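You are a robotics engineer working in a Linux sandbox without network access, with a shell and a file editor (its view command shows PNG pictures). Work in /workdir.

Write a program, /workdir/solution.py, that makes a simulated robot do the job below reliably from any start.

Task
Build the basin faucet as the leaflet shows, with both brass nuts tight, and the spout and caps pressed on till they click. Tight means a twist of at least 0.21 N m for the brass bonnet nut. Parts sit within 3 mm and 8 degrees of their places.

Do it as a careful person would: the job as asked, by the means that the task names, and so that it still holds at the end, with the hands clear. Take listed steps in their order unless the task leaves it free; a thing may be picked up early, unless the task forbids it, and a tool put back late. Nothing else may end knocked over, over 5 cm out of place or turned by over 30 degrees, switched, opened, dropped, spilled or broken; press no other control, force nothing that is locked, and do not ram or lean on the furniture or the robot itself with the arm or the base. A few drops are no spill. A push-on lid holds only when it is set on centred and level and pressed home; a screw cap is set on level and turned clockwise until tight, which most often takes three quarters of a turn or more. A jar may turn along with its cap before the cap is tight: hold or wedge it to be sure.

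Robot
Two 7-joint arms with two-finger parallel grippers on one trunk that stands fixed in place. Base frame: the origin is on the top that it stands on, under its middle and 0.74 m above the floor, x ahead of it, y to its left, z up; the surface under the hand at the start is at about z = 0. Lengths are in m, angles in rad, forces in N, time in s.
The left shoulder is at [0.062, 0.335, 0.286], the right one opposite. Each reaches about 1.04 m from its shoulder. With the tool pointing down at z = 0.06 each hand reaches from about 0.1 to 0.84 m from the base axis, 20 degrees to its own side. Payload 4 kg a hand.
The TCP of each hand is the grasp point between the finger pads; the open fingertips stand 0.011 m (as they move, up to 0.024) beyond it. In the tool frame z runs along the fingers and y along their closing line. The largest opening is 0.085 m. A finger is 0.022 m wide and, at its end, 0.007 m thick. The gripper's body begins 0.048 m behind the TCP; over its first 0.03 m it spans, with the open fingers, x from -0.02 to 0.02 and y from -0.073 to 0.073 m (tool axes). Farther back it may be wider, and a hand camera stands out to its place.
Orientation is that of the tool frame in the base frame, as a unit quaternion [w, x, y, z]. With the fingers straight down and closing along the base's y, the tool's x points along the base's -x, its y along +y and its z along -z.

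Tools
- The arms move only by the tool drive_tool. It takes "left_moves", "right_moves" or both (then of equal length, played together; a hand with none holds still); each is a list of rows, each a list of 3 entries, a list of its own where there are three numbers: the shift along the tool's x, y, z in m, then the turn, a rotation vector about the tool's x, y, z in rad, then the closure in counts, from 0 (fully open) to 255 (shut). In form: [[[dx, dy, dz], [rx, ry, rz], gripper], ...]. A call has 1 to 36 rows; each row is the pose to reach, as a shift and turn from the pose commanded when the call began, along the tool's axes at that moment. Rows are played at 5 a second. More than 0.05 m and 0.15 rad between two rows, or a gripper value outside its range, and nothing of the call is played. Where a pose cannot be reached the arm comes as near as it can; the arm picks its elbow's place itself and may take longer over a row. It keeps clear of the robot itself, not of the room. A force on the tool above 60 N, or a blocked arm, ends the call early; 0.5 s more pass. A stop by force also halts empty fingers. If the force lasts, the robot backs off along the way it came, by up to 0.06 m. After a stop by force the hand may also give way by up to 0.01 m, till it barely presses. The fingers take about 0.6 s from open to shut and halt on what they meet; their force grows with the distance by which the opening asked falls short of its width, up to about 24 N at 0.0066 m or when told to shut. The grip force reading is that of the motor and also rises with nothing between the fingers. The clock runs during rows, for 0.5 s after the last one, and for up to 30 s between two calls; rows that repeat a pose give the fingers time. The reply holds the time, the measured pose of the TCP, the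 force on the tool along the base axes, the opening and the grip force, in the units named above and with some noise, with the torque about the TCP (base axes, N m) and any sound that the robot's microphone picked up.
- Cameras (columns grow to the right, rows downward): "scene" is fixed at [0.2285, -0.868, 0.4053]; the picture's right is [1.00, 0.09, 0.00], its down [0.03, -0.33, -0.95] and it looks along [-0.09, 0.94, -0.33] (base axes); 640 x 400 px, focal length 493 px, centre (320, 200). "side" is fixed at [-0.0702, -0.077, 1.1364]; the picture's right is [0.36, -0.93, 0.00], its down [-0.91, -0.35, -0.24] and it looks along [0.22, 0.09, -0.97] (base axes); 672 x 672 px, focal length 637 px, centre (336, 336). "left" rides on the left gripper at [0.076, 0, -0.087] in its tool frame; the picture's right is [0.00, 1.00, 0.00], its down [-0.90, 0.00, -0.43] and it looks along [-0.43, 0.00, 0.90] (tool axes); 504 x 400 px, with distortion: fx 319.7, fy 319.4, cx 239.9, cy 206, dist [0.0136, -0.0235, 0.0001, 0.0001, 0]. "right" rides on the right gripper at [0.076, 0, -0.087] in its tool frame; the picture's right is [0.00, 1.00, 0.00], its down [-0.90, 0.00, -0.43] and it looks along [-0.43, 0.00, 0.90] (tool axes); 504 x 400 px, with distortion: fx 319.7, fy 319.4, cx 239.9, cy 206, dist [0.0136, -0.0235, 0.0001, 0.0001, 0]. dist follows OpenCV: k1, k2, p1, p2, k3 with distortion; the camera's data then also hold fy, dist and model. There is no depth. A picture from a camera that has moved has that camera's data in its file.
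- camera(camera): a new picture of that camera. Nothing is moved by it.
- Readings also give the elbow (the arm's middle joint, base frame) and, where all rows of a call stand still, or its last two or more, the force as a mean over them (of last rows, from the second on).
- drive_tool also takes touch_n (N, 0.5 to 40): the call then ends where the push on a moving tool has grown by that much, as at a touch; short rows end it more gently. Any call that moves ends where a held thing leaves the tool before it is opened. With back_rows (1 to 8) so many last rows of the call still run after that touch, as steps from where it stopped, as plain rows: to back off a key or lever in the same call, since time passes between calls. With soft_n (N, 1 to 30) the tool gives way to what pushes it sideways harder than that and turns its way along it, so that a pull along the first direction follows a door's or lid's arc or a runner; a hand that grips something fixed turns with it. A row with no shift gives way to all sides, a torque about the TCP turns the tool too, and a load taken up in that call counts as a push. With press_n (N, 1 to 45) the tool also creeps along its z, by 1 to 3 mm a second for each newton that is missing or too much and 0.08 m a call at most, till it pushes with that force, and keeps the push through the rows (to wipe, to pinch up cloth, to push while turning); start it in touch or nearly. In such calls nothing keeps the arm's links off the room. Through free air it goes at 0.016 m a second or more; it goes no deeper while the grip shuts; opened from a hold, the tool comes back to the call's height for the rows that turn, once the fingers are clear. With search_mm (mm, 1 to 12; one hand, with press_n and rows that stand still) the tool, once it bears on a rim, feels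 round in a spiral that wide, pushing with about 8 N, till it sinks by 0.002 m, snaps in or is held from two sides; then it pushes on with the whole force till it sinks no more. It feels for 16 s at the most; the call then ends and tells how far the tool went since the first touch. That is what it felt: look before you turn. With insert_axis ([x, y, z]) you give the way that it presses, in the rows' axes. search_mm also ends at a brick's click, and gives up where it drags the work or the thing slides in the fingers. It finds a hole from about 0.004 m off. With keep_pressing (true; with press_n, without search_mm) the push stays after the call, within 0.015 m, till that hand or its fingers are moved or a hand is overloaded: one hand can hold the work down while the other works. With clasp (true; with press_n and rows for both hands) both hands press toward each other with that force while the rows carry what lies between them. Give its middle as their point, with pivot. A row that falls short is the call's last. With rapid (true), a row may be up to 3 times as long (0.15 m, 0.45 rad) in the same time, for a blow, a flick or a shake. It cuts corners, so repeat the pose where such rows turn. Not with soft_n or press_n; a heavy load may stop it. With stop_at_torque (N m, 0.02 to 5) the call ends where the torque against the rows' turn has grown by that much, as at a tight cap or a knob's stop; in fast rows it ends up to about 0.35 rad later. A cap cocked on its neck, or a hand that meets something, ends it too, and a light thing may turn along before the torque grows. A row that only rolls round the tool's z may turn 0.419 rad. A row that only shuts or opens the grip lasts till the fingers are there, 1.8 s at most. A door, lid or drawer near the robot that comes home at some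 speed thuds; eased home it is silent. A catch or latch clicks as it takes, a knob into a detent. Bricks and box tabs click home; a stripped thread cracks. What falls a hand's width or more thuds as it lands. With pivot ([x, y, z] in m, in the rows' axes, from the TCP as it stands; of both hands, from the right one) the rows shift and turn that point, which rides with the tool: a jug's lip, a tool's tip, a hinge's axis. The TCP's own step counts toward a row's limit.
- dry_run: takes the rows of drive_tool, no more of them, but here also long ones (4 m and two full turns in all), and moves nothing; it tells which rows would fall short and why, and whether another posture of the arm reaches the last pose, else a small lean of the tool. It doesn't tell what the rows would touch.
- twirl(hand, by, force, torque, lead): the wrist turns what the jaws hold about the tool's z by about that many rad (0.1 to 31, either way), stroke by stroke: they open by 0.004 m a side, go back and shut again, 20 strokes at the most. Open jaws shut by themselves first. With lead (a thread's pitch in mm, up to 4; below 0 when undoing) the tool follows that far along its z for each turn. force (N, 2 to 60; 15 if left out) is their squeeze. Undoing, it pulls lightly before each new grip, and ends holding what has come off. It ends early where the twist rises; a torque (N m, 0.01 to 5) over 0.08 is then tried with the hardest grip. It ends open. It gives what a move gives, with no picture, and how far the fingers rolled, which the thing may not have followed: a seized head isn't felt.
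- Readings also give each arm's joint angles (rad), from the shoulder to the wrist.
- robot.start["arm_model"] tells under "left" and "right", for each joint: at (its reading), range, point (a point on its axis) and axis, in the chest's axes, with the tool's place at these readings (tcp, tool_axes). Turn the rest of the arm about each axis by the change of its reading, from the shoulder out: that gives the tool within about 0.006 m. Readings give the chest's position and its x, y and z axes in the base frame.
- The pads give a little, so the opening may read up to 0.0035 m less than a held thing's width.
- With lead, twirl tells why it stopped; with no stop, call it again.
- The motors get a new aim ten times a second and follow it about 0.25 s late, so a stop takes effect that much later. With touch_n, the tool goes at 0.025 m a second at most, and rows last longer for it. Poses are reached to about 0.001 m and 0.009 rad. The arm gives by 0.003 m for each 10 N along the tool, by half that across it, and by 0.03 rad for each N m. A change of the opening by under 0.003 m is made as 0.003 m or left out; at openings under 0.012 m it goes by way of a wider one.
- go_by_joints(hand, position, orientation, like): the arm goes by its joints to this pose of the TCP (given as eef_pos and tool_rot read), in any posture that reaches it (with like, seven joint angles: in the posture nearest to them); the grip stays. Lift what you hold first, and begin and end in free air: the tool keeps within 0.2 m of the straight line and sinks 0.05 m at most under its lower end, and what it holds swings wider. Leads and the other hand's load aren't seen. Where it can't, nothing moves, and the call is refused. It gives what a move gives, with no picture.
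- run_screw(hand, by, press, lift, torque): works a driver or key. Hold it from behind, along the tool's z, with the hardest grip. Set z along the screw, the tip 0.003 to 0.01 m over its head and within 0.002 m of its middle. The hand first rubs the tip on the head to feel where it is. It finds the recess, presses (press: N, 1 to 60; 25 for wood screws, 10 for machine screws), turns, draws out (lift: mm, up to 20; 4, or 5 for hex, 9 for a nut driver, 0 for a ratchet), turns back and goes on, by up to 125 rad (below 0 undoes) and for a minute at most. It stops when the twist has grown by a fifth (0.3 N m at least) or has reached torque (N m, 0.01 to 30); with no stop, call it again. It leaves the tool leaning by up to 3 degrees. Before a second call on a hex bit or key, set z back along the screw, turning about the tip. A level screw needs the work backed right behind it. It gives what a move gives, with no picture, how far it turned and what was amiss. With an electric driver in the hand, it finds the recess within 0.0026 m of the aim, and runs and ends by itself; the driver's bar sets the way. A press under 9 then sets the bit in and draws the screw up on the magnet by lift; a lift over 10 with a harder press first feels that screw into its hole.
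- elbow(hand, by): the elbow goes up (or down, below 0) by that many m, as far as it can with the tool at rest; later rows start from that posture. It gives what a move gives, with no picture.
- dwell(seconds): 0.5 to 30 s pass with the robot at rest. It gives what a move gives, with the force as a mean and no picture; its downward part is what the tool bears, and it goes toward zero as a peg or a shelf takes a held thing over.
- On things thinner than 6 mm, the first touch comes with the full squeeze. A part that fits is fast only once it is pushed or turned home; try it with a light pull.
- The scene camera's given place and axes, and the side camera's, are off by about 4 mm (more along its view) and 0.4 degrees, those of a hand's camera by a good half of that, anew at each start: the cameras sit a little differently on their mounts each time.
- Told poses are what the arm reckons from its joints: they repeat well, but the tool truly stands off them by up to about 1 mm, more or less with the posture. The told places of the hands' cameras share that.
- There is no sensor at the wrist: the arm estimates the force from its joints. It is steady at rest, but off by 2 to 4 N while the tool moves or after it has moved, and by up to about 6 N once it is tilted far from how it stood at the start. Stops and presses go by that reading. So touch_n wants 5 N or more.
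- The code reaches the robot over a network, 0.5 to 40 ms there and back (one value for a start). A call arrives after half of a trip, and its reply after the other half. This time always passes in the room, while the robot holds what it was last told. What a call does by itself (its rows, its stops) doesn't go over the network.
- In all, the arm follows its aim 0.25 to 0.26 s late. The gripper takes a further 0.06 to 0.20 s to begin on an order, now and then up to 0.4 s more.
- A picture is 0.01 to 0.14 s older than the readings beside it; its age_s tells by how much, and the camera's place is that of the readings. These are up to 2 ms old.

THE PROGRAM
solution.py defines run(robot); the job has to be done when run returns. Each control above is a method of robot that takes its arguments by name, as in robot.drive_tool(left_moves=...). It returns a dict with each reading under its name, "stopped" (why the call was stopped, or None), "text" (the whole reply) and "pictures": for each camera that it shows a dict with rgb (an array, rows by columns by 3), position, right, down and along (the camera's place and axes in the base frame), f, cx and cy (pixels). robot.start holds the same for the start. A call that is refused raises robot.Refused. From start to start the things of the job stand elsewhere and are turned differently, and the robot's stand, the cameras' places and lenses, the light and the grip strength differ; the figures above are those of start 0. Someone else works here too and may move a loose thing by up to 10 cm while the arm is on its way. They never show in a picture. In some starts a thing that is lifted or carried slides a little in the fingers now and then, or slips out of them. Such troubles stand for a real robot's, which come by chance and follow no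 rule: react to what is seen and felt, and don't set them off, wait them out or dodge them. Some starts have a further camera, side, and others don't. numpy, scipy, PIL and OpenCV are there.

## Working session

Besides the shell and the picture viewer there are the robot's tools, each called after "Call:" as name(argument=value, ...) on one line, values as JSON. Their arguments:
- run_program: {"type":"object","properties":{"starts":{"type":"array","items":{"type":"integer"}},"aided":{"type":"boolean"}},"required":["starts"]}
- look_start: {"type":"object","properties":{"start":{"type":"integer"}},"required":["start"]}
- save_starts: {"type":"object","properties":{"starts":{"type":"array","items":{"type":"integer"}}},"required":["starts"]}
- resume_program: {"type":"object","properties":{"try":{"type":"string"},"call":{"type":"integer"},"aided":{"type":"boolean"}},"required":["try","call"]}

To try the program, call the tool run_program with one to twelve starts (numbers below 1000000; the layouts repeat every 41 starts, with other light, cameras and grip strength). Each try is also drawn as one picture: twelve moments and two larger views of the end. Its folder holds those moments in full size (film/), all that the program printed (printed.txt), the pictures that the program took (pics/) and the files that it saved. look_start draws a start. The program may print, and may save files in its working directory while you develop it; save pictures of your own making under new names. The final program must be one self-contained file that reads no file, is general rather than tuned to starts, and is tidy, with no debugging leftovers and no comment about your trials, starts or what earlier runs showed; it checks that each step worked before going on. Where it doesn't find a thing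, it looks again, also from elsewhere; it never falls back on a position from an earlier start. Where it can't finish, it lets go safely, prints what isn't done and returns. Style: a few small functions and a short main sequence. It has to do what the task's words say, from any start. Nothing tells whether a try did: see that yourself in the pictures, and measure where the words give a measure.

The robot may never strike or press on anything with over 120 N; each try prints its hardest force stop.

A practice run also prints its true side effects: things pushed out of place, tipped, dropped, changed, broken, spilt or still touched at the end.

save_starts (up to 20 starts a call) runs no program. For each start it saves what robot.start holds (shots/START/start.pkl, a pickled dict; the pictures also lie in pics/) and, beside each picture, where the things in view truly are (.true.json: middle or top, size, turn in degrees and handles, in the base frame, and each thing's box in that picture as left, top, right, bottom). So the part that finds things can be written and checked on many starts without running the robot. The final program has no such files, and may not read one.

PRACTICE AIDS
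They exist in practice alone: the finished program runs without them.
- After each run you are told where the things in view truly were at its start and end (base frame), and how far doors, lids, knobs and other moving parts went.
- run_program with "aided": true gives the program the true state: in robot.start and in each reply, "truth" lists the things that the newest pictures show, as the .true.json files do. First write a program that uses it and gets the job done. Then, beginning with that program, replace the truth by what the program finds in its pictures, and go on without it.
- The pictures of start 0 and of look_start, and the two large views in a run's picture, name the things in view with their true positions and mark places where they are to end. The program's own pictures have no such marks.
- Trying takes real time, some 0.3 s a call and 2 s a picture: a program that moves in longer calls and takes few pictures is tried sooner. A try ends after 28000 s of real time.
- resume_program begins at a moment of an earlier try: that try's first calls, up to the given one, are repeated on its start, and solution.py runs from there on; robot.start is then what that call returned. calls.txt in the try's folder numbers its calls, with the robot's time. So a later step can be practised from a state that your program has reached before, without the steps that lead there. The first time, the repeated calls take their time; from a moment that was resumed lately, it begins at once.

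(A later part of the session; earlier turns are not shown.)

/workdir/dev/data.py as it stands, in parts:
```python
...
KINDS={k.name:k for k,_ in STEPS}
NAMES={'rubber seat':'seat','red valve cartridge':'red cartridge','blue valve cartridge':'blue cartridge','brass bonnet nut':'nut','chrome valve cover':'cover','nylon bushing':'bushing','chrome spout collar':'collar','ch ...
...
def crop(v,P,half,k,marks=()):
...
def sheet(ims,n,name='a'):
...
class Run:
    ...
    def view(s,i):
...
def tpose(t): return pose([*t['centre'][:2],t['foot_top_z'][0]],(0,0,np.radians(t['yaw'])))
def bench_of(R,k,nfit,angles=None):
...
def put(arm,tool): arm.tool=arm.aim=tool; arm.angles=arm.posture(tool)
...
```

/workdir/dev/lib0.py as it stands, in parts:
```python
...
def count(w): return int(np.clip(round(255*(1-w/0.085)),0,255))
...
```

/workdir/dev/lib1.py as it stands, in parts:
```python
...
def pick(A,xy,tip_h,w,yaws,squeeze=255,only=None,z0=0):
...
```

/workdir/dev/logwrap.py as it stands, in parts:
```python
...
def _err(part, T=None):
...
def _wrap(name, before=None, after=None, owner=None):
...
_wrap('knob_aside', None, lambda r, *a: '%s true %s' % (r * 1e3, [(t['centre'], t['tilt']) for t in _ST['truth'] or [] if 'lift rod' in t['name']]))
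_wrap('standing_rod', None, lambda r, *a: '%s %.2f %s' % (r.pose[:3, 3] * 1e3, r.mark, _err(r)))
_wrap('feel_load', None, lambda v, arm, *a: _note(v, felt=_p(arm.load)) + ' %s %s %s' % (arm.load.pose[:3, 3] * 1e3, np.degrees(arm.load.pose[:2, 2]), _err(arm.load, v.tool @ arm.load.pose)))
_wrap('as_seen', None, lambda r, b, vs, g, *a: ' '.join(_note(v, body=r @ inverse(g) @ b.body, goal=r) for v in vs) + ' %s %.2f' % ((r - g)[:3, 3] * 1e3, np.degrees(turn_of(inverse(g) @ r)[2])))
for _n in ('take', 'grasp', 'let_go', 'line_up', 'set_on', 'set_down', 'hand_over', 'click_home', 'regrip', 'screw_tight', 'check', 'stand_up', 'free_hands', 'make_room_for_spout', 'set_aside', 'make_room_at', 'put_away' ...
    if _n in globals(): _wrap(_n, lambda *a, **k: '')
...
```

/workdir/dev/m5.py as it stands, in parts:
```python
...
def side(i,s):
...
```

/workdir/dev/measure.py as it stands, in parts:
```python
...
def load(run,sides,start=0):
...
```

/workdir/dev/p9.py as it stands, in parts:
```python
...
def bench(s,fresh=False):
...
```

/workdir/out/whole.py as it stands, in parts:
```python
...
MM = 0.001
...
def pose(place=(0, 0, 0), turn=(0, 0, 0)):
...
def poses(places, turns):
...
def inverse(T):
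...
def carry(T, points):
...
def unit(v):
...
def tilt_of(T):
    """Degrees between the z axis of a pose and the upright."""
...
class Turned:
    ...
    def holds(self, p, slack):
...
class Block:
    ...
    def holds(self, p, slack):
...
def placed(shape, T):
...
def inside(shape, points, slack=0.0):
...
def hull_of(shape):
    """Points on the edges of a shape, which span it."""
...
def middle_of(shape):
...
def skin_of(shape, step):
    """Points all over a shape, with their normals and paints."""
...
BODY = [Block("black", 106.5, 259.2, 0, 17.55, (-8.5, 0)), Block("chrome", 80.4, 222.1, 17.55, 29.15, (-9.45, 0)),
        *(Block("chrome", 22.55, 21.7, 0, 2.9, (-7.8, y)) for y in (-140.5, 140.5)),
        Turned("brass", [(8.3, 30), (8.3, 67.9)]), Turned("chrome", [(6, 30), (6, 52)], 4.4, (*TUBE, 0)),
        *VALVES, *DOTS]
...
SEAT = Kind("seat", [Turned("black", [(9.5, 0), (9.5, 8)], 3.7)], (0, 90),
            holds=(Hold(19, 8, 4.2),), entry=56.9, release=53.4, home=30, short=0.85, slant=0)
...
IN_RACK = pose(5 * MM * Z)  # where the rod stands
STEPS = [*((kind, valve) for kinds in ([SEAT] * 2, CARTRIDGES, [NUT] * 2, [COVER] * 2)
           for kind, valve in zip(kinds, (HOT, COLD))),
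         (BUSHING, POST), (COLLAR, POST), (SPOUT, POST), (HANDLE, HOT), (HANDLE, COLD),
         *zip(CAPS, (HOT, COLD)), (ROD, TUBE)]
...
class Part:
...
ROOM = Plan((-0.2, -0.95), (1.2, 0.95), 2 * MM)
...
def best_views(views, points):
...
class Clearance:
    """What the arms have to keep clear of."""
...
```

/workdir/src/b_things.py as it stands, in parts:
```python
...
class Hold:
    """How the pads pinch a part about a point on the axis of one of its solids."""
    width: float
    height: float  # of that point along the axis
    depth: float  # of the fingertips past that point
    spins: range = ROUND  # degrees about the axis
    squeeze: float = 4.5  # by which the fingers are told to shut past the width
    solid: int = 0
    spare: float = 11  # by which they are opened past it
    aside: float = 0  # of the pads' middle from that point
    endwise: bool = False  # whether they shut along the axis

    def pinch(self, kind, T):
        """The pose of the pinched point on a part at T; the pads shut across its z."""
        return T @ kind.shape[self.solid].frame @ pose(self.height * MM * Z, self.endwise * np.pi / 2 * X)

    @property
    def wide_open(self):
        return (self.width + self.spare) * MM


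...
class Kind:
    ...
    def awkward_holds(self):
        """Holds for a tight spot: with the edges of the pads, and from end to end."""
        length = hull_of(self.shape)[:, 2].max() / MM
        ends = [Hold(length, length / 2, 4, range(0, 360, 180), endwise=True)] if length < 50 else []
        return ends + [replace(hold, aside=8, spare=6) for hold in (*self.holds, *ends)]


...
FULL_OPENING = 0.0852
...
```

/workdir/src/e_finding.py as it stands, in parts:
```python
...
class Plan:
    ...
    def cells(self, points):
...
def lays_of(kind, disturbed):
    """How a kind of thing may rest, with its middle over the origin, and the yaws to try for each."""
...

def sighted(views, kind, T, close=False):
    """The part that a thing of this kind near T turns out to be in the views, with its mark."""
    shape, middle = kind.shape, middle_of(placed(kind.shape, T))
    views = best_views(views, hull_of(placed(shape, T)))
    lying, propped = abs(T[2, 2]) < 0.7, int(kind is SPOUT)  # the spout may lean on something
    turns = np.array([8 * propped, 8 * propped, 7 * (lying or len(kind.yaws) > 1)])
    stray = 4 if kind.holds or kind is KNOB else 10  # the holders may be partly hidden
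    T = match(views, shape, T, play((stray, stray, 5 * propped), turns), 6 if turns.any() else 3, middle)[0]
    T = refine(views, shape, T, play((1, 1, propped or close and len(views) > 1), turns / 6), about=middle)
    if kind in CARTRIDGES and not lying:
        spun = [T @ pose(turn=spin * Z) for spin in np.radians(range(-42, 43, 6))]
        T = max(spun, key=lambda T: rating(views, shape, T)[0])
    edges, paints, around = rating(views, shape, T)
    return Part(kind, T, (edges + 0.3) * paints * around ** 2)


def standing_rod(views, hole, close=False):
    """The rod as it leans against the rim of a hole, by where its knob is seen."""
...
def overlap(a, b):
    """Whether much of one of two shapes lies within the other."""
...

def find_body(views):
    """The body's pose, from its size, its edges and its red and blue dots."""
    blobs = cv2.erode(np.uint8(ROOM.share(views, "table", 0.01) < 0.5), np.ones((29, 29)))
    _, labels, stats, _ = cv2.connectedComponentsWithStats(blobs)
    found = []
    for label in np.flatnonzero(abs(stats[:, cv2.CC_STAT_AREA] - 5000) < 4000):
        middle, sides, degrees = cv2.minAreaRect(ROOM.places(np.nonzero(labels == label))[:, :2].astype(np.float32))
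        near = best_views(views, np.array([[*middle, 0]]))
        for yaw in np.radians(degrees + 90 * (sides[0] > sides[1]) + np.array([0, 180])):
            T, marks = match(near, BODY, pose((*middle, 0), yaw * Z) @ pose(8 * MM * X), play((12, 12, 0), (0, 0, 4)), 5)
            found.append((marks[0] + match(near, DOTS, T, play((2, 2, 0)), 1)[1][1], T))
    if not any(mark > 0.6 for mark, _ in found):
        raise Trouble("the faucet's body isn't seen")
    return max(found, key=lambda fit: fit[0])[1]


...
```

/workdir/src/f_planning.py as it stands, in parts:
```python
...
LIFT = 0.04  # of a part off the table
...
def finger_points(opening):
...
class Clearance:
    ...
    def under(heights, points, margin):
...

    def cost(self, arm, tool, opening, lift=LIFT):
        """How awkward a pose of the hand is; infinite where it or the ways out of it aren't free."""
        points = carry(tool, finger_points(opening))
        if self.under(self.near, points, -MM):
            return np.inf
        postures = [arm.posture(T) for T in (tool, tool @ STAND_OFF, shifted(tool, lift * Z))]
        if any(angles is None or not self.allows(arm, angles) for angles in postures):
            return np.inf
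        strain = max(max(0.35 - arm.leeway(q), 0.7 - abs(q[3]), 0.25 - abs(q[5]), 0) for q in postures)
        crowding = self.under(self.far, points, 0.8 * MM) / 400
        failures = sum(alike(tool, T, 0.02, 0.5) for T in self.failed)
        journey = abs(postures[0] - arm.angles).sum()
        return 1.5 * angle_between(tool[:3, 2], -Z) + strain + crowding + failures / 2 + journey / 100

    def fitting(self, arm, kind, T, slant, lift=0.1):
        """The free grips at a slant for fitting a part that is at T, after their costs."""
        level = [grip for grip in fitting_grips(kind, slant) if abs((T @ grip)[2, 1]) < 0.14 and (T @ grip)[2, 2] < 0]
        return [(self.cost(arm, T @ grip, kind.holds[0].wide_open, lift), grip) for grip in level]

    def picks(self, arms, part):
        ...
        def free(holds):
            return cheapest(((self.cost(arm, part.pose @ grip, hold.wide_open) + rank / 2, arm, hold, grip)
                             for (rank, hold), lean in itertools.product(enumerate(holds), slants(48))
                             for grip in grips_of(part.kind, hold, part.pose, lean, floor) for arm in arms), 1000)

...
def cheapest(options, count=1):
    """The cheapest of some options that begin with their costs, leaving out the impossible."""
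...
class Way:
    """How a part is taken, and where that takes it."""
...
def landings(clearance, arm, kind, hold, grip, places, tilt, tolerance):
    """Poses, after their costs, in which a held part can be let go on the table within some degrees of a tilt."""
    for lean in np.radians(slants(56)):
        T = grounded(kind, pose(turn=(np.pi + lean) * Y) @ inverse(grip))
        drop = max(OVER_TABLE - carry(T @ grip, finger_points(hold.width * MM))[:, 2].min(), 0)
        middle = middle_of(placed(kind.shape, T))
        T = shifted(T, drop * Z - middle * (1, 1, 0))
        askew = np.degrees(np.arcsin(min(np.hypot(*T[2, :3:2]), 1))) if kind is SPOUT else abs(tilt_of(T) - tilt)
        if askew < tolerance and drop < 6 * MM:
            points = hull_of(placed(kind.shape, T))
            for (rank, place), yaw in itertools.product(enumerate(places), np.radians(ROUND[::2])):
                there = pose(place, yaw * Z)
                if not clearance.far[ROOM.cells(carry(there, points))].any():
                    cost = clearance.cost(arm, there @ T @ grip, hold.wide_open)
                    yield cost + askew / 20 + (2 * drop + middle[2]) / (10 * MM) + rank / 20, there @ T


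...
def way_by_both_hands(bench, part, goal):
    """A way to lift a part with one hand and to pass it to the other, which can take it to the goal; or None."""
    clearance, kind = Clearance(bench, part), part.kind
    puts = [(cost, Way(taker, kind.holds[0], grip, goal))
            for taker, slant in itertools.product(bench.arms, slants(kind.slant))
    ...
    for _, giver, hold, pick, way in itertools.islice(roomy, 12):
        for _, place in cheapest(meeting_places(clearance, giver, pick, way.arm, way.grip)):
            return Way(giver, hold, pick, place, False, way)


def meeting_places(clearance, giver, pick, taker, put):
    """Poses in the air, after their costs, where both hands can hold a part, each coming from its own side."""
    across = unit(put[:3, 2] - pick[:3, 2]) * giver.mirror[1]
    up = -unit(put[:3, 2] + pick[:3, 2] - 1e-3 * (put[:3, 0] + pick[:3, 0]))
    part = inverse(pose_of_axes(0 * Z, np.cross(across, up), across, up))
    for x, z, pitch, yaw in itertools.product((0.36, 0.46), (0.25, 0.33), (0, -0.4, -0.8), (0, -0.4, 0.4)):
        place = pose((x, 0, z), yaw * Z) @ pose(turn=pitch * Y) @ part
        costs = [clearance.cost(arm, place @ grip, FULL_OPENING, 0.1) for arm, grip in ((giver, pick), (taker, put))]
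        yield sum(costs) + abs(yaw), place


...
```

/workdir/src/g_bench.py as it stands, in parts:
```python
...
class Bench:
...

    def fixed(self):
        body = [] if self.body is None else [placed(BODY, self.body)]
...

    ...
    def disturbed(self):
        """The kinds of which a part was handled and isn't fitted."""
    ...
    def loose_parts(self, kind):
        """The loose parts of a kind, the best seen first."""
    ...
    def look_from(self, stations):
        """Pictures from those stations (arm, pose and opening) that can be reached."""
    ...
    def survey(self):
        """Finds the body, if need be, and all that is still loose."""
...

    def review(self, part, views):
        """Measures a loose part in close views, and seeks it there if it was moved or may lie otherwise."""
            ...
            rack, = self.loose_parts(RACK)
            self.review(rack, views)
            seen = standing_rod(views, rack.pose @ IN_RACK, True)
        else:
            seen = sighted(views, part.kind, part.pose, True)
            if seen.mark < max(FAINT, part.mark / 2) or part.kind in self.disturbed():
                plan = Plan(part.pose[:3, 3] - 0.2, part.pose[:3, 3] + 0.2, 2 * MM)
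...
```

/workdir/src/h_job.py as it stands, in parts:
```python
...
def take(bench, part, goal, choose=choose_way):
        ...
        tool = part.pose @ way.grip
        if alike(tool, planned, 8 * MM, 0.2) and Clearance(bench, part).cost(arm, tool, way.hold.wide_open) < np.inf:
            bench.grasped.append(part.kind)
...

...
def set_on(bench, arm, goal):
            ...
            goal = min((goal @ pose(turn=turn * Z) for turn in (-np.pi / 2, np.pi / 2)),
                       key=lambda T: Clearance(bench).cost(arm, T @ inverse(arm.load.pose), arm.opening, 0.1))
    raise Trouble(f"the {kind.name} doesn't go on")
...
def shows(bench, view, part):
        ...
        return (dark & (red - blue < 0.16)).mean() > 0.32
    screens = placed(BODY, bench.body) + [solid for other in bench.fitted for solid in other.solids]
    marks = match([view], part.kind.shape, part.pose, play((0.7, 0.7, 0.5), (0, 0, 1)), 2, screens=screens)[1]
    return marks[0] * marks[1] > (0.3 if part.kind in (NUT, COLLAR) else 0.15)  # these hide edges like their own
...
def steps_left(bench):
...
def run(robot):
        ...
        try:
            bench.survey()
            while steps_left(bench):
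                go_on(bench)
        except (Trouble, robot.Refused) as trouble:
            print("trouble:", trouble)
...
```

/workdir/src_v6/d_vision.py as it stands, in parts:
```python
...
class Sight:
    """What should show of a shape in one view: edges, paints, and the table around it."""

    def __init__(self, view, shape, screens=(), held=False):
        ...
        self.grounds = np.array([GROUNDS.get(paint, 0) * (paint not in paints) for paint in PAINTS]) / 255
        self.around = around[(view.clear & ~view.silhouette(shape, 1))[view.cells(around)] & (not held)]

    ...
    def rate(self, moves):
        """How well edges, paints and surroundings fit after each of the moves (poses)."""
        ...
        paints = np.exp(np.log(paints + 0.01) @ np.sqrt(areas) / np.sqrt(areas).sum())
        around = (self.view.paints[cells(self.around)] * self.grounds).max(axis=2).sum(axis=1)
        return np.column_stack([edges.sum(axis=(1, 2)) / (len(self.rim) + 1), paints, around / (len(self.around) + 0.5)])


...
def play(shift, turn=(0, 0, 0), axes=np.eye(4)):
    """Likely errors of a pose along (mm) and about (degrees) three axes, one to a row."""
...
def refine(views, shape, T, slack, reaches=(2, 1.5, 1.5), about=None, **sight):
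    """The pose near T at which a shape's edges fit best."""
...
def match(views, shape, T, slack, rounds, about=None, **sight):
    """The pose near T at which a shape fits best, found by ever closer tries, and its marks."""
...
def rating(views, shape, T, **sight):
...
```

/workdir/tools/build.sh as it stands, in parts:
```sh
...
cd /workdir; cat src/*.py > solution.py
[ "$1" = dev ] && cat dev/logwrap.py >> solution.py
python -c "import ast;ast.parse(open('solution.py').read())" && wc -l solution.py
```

```bash
cd /workdir; python - <<'E'
import sys; sys.path.insert(0,'tools'); from sub import sub
sub('src/d_vision.py','''    """What should show of a shape in one view: edges, paints, and the table around it."""''','''    """What should show of a shape in one view: edges, paints, and the table around it if it stands alone."""''')
sub('src/d_vision.py','''[view.cells(around)] & (not held)]''','''[view.cells(around)] & (not held and not screens)]''')
sub('src/d_vision.py','''        around = (self.view.paints[cells(self.around)] * self.grounds).max(axis=2).sum(axis=1)
        return np.column_stack([edges.sum(axis=(1, 2)) / (len(self.rim) + 1), paints, around / (len(self.around) + 0.5)])''',
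'''        around = (self.view.paints[cells(self.around)] * self.grounds).max(axis=2).sum(axis=1)
        around = (around + 0.5) / (len(self.around) + 0.5)
        return np.column_stack([edges.sum(axis=(1, 2)) / (len(self.rim) + 1), paints, around])''')
sub('src/e_finding.py','def sighted(views, kind, T, close=False):','def sighted(views, kind, T, close=False, **sight):')
sub('src/e_finding.py','''6 if turns.any() else 3, middle)[0]
    T = refine(views, shape, T, play((1, 1, propped or close and len(views) > 1), turns / 6), about=middle)''','''6 if turns.any() else 3, middle, **sight)[0]
    T = refine(views, shape, T, play((1, 1, propped or close and len(views) > 1), turns / 6), about=middle, **sight)''')
sub('src/e_finding.py','''    edges, paints, around = rating(views, shape, T)''','''    edges, paints, around = rating(views, shape, T, **sight)''')
sub('src/e_finding.py','''def find_body(views):''','''def find_on_plate(views, kind, body, assembly):
    """The part of this kind that lies on the body's plate, if one place stands out from all others; or None."""
    shifts = np.mgrid[-40:41:2, -37:38:2, :1].reshape(3, -1).T * MM @ body[:3, :3].T
    moves, peaks = poses(shifts, 0 * shifts), []
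    for (lay, yaws), y in itertools.product(lays_of(kind, True), (-74, 0, 74)):
        for yaw in yaws:
            part = Part(kind, body @ pose(np.array([-9.45, y, 29.15]) * MM, yaw * Z) @ lay)
            edges, paints, _ = np.mean([Sight(view, part.solids).rate(moves) for view in views], axis=0).T
            skin = next(skin_of(part.solids, 4 * MM))
            free = (k for k in np.argsort(-edges * paints)[:60] if not inside(assembly, skin + shifts[k], -2 * MM).any())
            peaks += [Part(kind, moves[k] @ part.pose, edges[k] * paints[k]) for k in itertools.islice(free, 1)]
    peaks.sort(key=lambda peak: -peak.mark)
    rivals = [peak for peak in peaks if peak.mark > peaks[0].mark / 1.6]
    if rivals and all(overlap(peak.solids, rivals[0].solids) for peak in rivals):
        return max((sighted(views, kind, peak.pose, screens=assembly) for peak in rivals[:4]), key=lambda part: part.mark)


def find_body(views):''')
sub('src/g_bench.py','''    def fixed(self):''','''    def assembly(self):
        return placed(BODY, self.body) + [solid for part in self.fitted for solid in part.solids]

    def fixed(self):''')
sub('src/g_bench.py','''    def review(self, part, views):''','''    def search_plate(self, kind):
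        """Looks whether a part has fallen on the body's plate; if so, its weakest sighting on the table was false."""
        for arm in self.arms:
            views = list(self.look_from(self.around(arm, self.body[:3, 3] + 0.05 * Z)))
            if len(views) > 2:
                for part in filter(None, [find_on_plate(views, kind, self.body, self.assembly())]):
                    wanted = [kind for kind, _ in STEPS[len(self.fitted):]].count(kind)
                    false = self.loose_parts(kind)[wanted - 1:]
                    self.loose = [part, *(other for other in self.loose if other not in false)]
                return

    def review(self, part, views):''')
sub('src/g_bench.py','''            seen = standing_rod(views, rack.pose @ IN_RACK, True)
        else:''','''            seen = standing_rod(views, rack.pose @ IN_RACK, True)
        elif hull_of(part.solids)[:, 2].min() > 0.02:
            seen = sighted(views, part.kind, part.pose, True, screens=self.assembly())
        else:''')
sub('src/h_job.py','''    screens = placed(BODY, bench.body) + [solid for other in bench.fitted for solid in other.solids]
    marks = match([view], part.kind.shape, part.pose, play((0.7, 0.7, 0.5), (0, 0, 1)), 2, screens=screens)[1]''','''    marks = match([view], part.kind.shape, part.pose, play((0.7, 0.7, 0.5), (0, 0, 1)), 2, screens=bench.assembly())[1]''')
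sub('src/h_job.py','''            bench.survey()
''','''            bench.survey()
            if troubles.count(steps_left(bench)) in (2, 4) and bench.disturbed():
                bench.search_plate(bench.disturbed()[-1])
''')
E
cd dev; cat > p3.py <<'E'
from data import *
for s in sys.argv[1:]:
    R=Run(f'027_start{s}')
    idx=[i for i,x in enumerate(R.V) if not x['stack']][:8]
    vs=[R.view(i) for i in idx if R.V[i]['side']==R.V[idx[0]]['side']][:4]
    ts=[t for t in R.V[idx[0]]['truth'] if .025<t['foot_top_z'][0]<.032 and t['name'] in NAMES]
    for t in ts:
        kind=KINDS[NAMES[t['name']]]
        asm=placed(BODY,R.body)+[x for o in ts if o is not t for x in placed(KINDS[NAMES[o['name']]].shape,tpose(o))]
        p=find_on_plate(vs,kind,R.body,asm)
        if p is None: print(s,kind.name,None,flush=True); continue
        e=lambda p:(middle_of(p.solids)-t['centre']).round(4)*1e3
        print(s,kind.name,'%.2f'%p.mark,e(p),'tilt %.0f'%tilt_of(p.pose),'| review',*[(e(q),round(q.mark,2)) for q in [sighted(vs[k:k+2],kind,p.pose,True,screens=asm) for k in (0,2)]],flush=True)
E
(timeout 560 python p3.py 148 149 150 151 152 153 > ../out/p2a.txt &) ; timeout 560 python p3.py 154 155 156 157 158 159 > ../out/p2b.txt; sleep 5; cat ../out/p2[ab].txt | sed 's/array//g;s/np.float64//g'; cat z8.py z9.py
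```

```text
148 seat 0.36 [-1.2  0.2 -1.1] tilt 0 | review (([-1.2,  0. , -0. ]), (0.53)) (([-0.9,  0.2,  0.2]), (0.5))
148 bushing 0.82 [-1.1  0.4 -1.1] tilt 0 | review (([-1.1,  0.3, -0.8]), (0.88)) (([-0.9,  0.3, -0.3]), (0.68))
148 blue cap None
149 seat 0.77 [ 0.3 -0.4 -0.9] tilt 0 | review (([ 0. , -0.4, -0.1]), (0.8)) (([ 0.5, -0.2,  0.2]), (0.8))
149 collar 0.78 [-0.4 -0.2 -0.9] tilt 0 | review (([-0.7, -0.6, -0.6]), (0.73)) (([-0.1, -0. , -0.8]), (0.77))
149 red cap 0.66 [ 0.4  0.  -1.4] tilt 0 | review (([ 0.3, -0.1, -0.6]), (0.64)) (([ 0.7, -0. , -0.3]), (0.71))
150 bushing 0.77 [ 0.5  0.1 -0.5] tilt 0 | review (([ 0.9, -0.5, -0.7]), (0.65)) (([ 0.1,  0.2, -0.1]), (0.8))
150 collar 0.70 [ 0.   0.2 -0.7] tilt 0 | review (([-0.1, -0.2, -0.5]), (0.66)) (([-0.2,  0.2,  0.1]), (0.77))
150 blue cap None
151 handle 0.47 [-1.  -0.2 -0.6] tilt 0 | review (([-0.6, -0.8, -0.3]), (0.52)) (([-0.6,  0. ,  0. ]), (0.52))
151 blue cartridge 0.46 [ 0.3 -0.4 -0.6] tilt 0 | review (([ 0.1, -0.8, -0.3]), (0.46)) (([ 0.4, -0.3, -0.2]), (0.55))
151 red cap 0.64 [ 0.4  0.3 -1.1] tilt 0 | review (([ 0.5,  0. , -0.7]), (0.63)) (([0.4, 0. , 0.1]), (0.63))
152 bushing 0.85 [-0.1  0.  -0.6] tilt 0 | review (([-0.3, -0.1,  0.4]), (0.88)) (([ 0.4, -0.1, -0.1]), (0.78))
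152 blue cap None
153 cover 0.71 [ 0.3  0.  -0.8] tilt 0 | review (([ 0.7,  0.2, -0.2]), (0.69)) (([ 0. ,  0.1, -0.8]), (0.8))
153 red cap 0.62 [ 0.1 -0.2 -1.4] tilt 0 | review (([ 0.2, -0.6, -1. ]), (0.61)) (([-0.1,  0. , -1.4]), (0.64))
154 blue cartridge 0.62 [-0.3  0.1 -1.1] tilt 0 | review (([-0.2, -0.3, -0.7]), (0.62)) (([-0.4, -0.1,  0. ]), (0.57))
154 collar 0.73 [ 0.1 -0.4 -1.1] tilt 0 | review (([ 0.1, -0.6, -0.6]), (0.76)) (([ 0.4, -0.2,  0.6]), (0.77))
155 blue cartridge 0.43 [ 0.5 -0.4 -0.5] tilt 0 | review (([ 0.4, -0.5, -0.3]), (0.43)) (([ 0.3, -0.3, -0.7]), (0.52))
155 bushing 0.73 [-0.5 -0.1 -0.5] tilt 0 | review (([-0.6, -0.2,  0. ]), (0.75)) (([-0.4,  0. , -0.5]), (0.88))
155 red cap None
156 seat 0.64 [-0.3  0.  -0.7] tilt 0 | review (([-0.2, -0. , -0.4]), (0.56)) (([-0.4,  0.3,  0. ]), (0.84))
156 bushing 0.77 [ 0.1  0.  -0.7] tilt 0 | review (([ 0. , -0.3, -0.1]), (0.84)) (([-0.1,  0.3, -0.2]), (0.72))
156 collar 0.76 [-0.2  0.5 -0.8] tilt 0 | review (([ 0. ,  0.1, -0.3]), (0.66)) (([-0.1,  0.8, -0.7]), (0.76))
157 bushing 0.72 [-0.1  0.3 -1. ] tilt 0 | review (([-0.1,  0.3, -0.8]), (0.66)) (([-0.1,  0.5, -0.3]), (0.78))
157 collar 0.75 [-0.8 -0.3 -0.9] tilt 0 | review (([-0.7, -0.5, -0.8]), (0.72)) (([-0.7, -0.3, -0.7]), (0.77))
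158 seat 0.89 [-1.1  0.4 -1.8] tilt 0 | review (([-1.1,  0.4, -1.3]), (0.86)) (([-1.3,  0.4, -0.7]), (0.91))
158 blue cartridge 0.51 [-1.6  0.4 -1.8] tilt 0 | review (([-1.4,  0.4, -1.4]), (0.61)) (([-1.5,  0.2, -1.4]), (0.44))
158 handle 0.50 [-1.2  1.1 -1.8] tilt 0 | review (([-1.2,  0.9, -1.2]), (0.57)) (([-1.5,  1.3, -1.3]), (0.49))
159 blue cartridge 0.48 [ 0.   0.1 -1.3] tilt 0 | review (([ 0.1,  0.1, -0.7]), (0.47)) (([-0.1,  0.4, -0.4]), (0.58))
159 cover 0.69 [ 0.2  0.2 -1.3] tilt 0 | review (([ 0.4, -0.6, -1.5]), (0.68)) (([ 0.1,  0.5, -0.6]), (0.68))
159 bushing 0.69 [ 0.2 -0.2 -1.3] tilt 0 | review (([ 0.2, -0.8, -1.3]), (0.55)) (([ 0. ,  0. , -0.7]), (0.79))
from data import *
R=Run('026_start136'); B=bench_of(R,1,1)
for a in B.arms: put(a,a.rest)
p=B.loose_parts(SEAT)[0]; t=time.time()
P=Clearance(B,p).picks(B.arms,p); print(len(P),[(round(c,2),a.side,h.endwise,h.aside,round(180-tilt_of(p.pose@g))) for c,a,h,g in P[:8]],time.time()-t)
w=choose_way(B,p,B.body@pose(np.array([*COLD,SEAT.release])*MM)); print(w and (w.hold,w.goal[:3,3],tilt_of(w.goal),w.taker),time.time()-t)
# swung spout landing
R=Run('026_start142'); i=157; x=R.V[i]; B=bench_of(R,2,10); arm=R.arms[x['side']]; v=R.view(i); put(arm,v.tool); arm.opening=v.opening
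arm.load=unp(x['load']); arm.hold=SPOUT.holds[0]; arm.up=-Z; B.loose=[q for q in B.loose if q.kind in(RACK,STAND,HANDLE,ROD,*CAPS)]
try: feel_load(arm,view=v)
except Trouble as e: print(e,tilt_of(v.tool@arm.load.pose))
C=Clearance(B); grip=inverse(arm.load.pose)
print([(round(c,2),round(tilt_of(T)),round(180-tilt_of(T@grip)),round(middle_of(placed(SPOUT.shape,T))[2],3)) for c,T in cheapest(landings(C,arm,SPOUT,arm.hold,grip,free_places(B,C),90,180),5)])
arm.load=unp(x['load']); grip=inverse(arm.load.pose)
print([(round(c,2),round(tilt_of(T)),round(180-tilt_of(T@grip)),round(middle_of(placed(SPOUT.shape,T))[2],3)) for c,T in cheapest(landings(C,arm,SPOUT,arm.hold,grip,free_places(B,C),90,180),5)])
from data import *
R=Run('026_start136'); B=bench_of(R,1,1)
for a in B.arms: put(a,a.rest)
p=B.loose_parts(SEAT)[0]; C=Clearance(B,p)
for hold in SEAT.awkward_holds():
    for lean in sorted(slants(48)):
        o=[]
        for g in grips_of(SEAT,hold,p.pose,lean,OVER_TABLE):
            P=carry(p.pose@g,finger_points(hold.wide_open)); o.append((C.under(C.near,P,-MM),reason(C,B.arms[1],p.pose@g,0.0001) if 0 else '',np.round((p.pose@g)[:2,0],1).tolist()))
        print(hold.endwise,hold.aside,lean,o)
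```

```bash
cd /workdir/dev; timeout 200 python z9.py | cut -c1-200 | grep -v '\[\]$' | head -40; cat > z10.py <<'E'
from data import *
R=Run('026_start136'); B=bench_of(R,1,1); p=B.loose_parts(SEAT)[0]; print(p.pose.round(3))
idx=[i for i,x in enumerate(R.V) if x['stack'][:1]==['survey']][22:36]
vs=best_views([R.view(i) for i in idx],p.pose[None,:3,3])
h=Clearance(B,p).near; r,c=[int(x[0]) for x in ROOM.cells(p.pose[None,:3,3])]
im=cv2.applyColorMap(np.uint8(np.clip(h[r-40:r+40,c-40:c+40]/0.15,0,1)*255),cv2.COLORMAP_TURBO); im=cv2.resize(im,(400,400),interpolation=cv2.INTER_NEAREST)
for q in hull_of(p.solids): im[int((q[0]-p.pose[0,3])/.002*5+202),int((q[1]-p.pose[1,3])/.002*5+202)]=255
sheet([crop(v,p.pose[:3,3],50,4) for v in vs]+[np.ascontiguousarray(im[::-1,::-1])],4)
E
python z10.py
```

```text
True 0 -48 [(np.int64(721), '', [-0.4, -0.5]), (np.int64(12), '', [0.4, 0.5])]
True 0 -40 [(np.int64(404), '', [-0.5, -0.6]), (np.int64(13), '', [0.5, 0.6])]
True 0 -32 [(np.int64(172), '', [-0.6, -0.6]), (np.int64(13), '', [0.6, 0.6])]
True 0 -24 [(np.int64(72), '', [-0.6, -0.7]), (np.int64(17), '', [0.6, 0.7])]
True 0 -16 [(np.int64(45), '', [-0.6, -0.7]), (np.int64(20), '', [0.6, 0.7])]
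True 0 -8 [(np.int64(28), '', [-0.6, -0.8]), (np.int64(22), '', [0.6, 0.8])]
True 0 0 [(np.int64(24), '', [-0.7, -0.8]), (np.int64(24), '', [0.7, 0.8])]
True 0 8 [(np.int64(22), '', [-0.6, -0.8]), (np.int64(28), '', [0.6, 0.8])]
True 0 16 [(np.int64(20), '', [-0.6, -0.7]), (np.int64(45), '', [0.6, 0.7])]
True 0 24 [(np.int64(17), '', [-0.6, -0.7]), (np.int64(72), '', [0.6, 0.7])]
True 0 32 [(np.int64(13), '', [-0.6, -0.6]), (np.int64(172), '', [0.6, 0.6])]
True 0 40 [(np.int64(13), '', [-0.5, -0.6]), (np.int64(404), '', [0.5, 0.6])]
True 0 48 [(np.int64(12), '', [-0.4, -0.5]), (np.int64(721), '', [0.4, 0.5])]
False 8 -48 [(np.int64(163), '', [-0.5, 0.4]), (np.int64(179), '', [0.5, -0.4])]
False 8 -40 [(np.int64(173), '', [-0.6, 0.5]), (np.int64(220), '', [0.6, -0.5])]
False 8 -32 [(np.int64(182), '', [-0.6, 0.6]), (np.int64(274), '', [0.6, -0.6])]
False 8 -24 [(np.int64(196), '', [-0.7, 0.6]), (np.int64(358), '', [0.7, -0.6])]
False 8 -16 [(np.int64(221), '', [-0.7, 0.6]), (np.int64(357), '', [0.7, -0.6])]
False 8 -8 [(np.int64(271), '', [-0.8, 0.6]), (np.int64(336), '', [0.8, -0.6])]
False 8 0 [(np.int64(363), '', [-0.8, 0.7]), (np.int64(362), '', [0.8, -0.7])]
False 8 8 [(np.int64(475), '', [-0.8, 0.6]), (np.int64(333), '', [0.8, -0.6])]
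False 8 16 [(np.int64(484), '', [-0.7, 0.6]), (np.int64(258), '', [0.7, -0.6])]
False 8 24 [(np.int64(483), '', [-0.7, 0.6]), (np.int64(209), '', [0.7, -0.6])]
False 8 32 [(np.int64(481), '', [-0.6, 0.6]), (np.int64(162), '', [0.6, -0.6])]
True 8 -48 [(np.int64(943), '', [-0.4, -0.5]), (np.int64(4), '', [0.4, 0.5])]
True 8 -40 [(np.int64(610), '', [-0.5, -0.6]), (np.int64(4), '', [0.5, 0.6])]
True 8 -32 [(np.int64(359), '', [-0.6, -0.6]), (np.int64(6), '', [0.6, 0.6])]
True 8 -24 [(np.int64(172), '', [-0.6, -0.7]), (np.int64(6), '', [0.6, 0.7])]
True 8 -16 [(np.int64(140), '', [-0.6, -0.7]), (np.int64(5), '', [0.6, 0.7])]
True 8 -8 [(np.int64(109), '', [-0.6, -0.8]), (np.int64(5), '', [0.6, 0.8])]
True 8 0 [(np.int64(87), '', [-0.7, -0.8]), (np.int64(5), '', [0.7, 0.8])]
True 8 8 [(np.int64(65), '', [-0.6, -0.8]), (np.int64(5), '', [0.6, 0.8])]
True 8 16 [(np.int64(52), '', [-0.6, -0.7]), (np.int64(6), '', [0.6, 0.7])]
True 8 24 [(np.int64(38), '', [-0.6, -0.7]), (np.int64(8), '', [0.6, 0.7])]
True 8 32 [(np.int64(32), '', [-0.6, -0.6]), (np.int64(27), '', [0.6, 0.6])]
[[-0.651  0.    -0.759  0.637]
 [-0.759 -0.     0.651 -0.175]
 [ 0.     1.     0.     0.009]
 [ 0.     0.     0.     1.   ]]
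```

View /workdir/out/a.png

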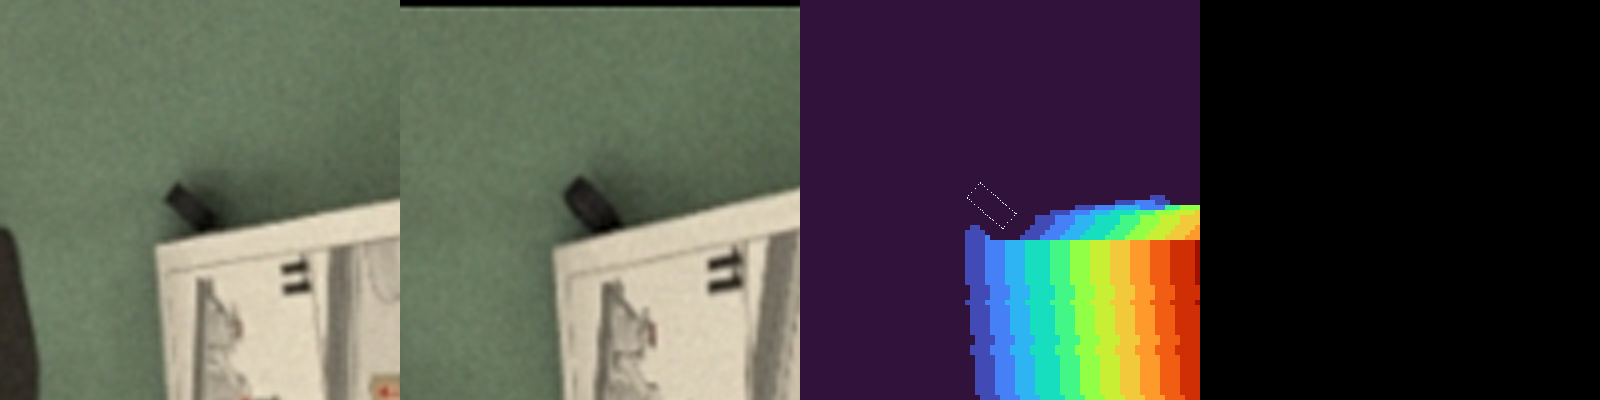

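```bash
cd /workdir; python - <<'E'
import sys; sys.path.insert(0,'tools'); from sub import sub
sub('src/b_things.py','''    endwise: bool = False  # whether they shut along the axis
''','''    endwise: bool = False  # whether they shut along the axis
    grazing: int = 0  # points of the fingers that may lie within the rough outlines of other things
''')
sub('src/b_things.py','replace(hold, aside=8, spare=6)','replace(hold, aside=8, spare=6, grazing=8)')
sub('src/f_planning.py','''    def cost(self, arm, tool, opening, lift=LIFT):
        """How awkward a pose of the hand is; infinite where it or the ways out of it aren't free."""
        points = carry(tool, finger_points(opening))
        if self.under(self.near, points, -MM):''','''    def cost(self, arm, tool, hold, lift=LIFT):
        """How awkward a pose of the open hand is; infinite where it or the ways out of it aren't free."""
        points = carry(tool, finger_points(hold.wide_open))
        if self.under(self.near, points, -MM) > hold.grazing:''')
sub('src/f_planning.py','self.cost(arm, T @ grip, kind.holds[0].wide_open, lift)','self.cost(arm, T @ grip, kind.holds[0], lift)')
sub('src/f_planning.py','self.cost(arm, part.pose @ grip, hold.wide_open)','self.cost(arm, part.pose @ grip, hold)')
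sub('src/f_planning.py','clearance.cost(arm, there @ T @ grip, hold.wide_open)','clearance.cost(arm, there @ T @ grip, hold)')
sub('src/f_planning.py','''        for _, place in cheapest(meeting_places(clearance, giver, pick, way.arm, way.grip)):
            return Way(giver, hold, pick, place, False, way)


def meeting_places(clearance, giver, pick, taker, put):
    """Poses in the air, after their costs, where both hands can hold a part, each coming from its own side."""
    across = unit(put[:3, 2] - pick[:3, 2]) * giver.mirror[1]
    up = -unit(put[:3, 2] + pick[:3, 2] - 1e-3 * (put[:3, 0] + pick[:3, 0]))
''','''        for _, place in cheapest(meeting_places(clearance, Way(giver, hold, pick, part.pose), way)):
            return Way(giver, hold, pick, place, False, way)


def meeting_places(clearance, giver, taker):
    """Poses in the air, after their costs, where the hands of two ways can hold a part, each from its own side."""
    across = unit((taker.grip - giver.grip)[:3, 2]) * giver.arm.mirror[1]
    up = -unit((taker.grip + giver.grip)[:3, :3] @ (Z - 1e-3 * X))
''')
sub('src/f_planning.py','''        costs = [clearance.cost(arm, place @ grip, FULL_OPENING, 0.1) for arm, grip in ((giver, pick), (taker, put))]
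        yield sum(costs) + abs(yaw), place''','''        yield sum(clearance.cost(way.arm, place @ way.grip, way.hold, 0.1) for way in (giver, taker)) + abs(yaw), place''')
sub('src/h_job.py','cost(arm, tool, way.hold.wide_open)','cost(arm, tool, way.hold)')
sub('src/h_job.py','T @ inverse(arm.load.pose), arm.opening, 0.1)','T @ inverse(arm.load.pose), arm.hold, 0.1)')
sub('dev/logwrap.py',"'put_away', 'slip_in'):","'put_away', 'slip_in', 'go_over', 'in_notches'):")
sub('dev/logwrap.py',"_wrap('standing_rod'","_wrap('in_notches', None, lambda r, *a: r)\n_wrap('find_on_plate', None, lambda r, *a: r and '%s %.2f %s' % (r.pose[:3, 3] * 1e3, r.mark, _err(r)))\n_wrap('standing_rod'")
E
grep -n "\.cost(" src/*.py | cut -c1-170; cd dev; timeout 500 python z8.py | cut -c1-400; cd ..; tools/build.sh dev; cp -r src src_v7
```

```text
src/f_planning.py:77:        return [(self.cost(arm, T @ grip, kind.holds[0], lift), grip) for grip in level]
src/f_planning.py:82:            return cheapest(((self.cost(arm, part.pose @ grip, hold) + rank / 2, arm, hold, grip)
src/f_planning.py:188:                    cost = clearance.cost(arm, there @ T @ grip, hold)
src/f_planning.py:222:        yield sum(clearance.cost(way.arm, place @ way.grip, way.hold, 0.1) for way in (giver, taker)) + abs(yaw), place
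src/h_job.py:16:        if alike(tool, planned, 8 * MM, 0.2) and Clearance(bench, part).cost(arm, tool, way.hold) < np.inf:
src/h_job.py:234:                       key=lambda T: Clearance(bench).cost(arm, T @ inverse(arm.load.pose), arm.hold, 0.1))
1 [(np.float64(1.84), 'right', True, 8, 16)] 0.29823923110961914
(Hold(width=np.float64(8.0), height=np.float64(4.0), depth=4, spins=range(0, 360, 180), squeeze=4.5, solid=0, spare=6, aside=8, endwise=True, grazing=8), array([ 0.342, -0.083,  0.009]), np.float64(90.0), None) 3.5030415058135986
the spout has swung round in the fingers 67.57984499771744
[(np.float64(10.08), 28, 40, np.float64(0.045)), (np.float64(10.17), 28, 40, np.float64(0.045)), (np.float64(10.18), 28, 40, np.float64(0.045)), (np.float64(10.22), 28, 40, np.float64(0.045)), (np.float64(10.23), 28, 40, np.float64(0.045))]
[(np.float64(8.71), 0, 0, np.float64(0.042)), (np.float64(8.72), 0, 0, np.float64(0.042)), (np.float64(8.72), 0, 0, np.float64(0.042)), (np.float64(8.72), 0, 0, np.float64(0.042)), (np.float64(8.72), 0, 0, np.float64(0.042))]
1818 solution.py
```

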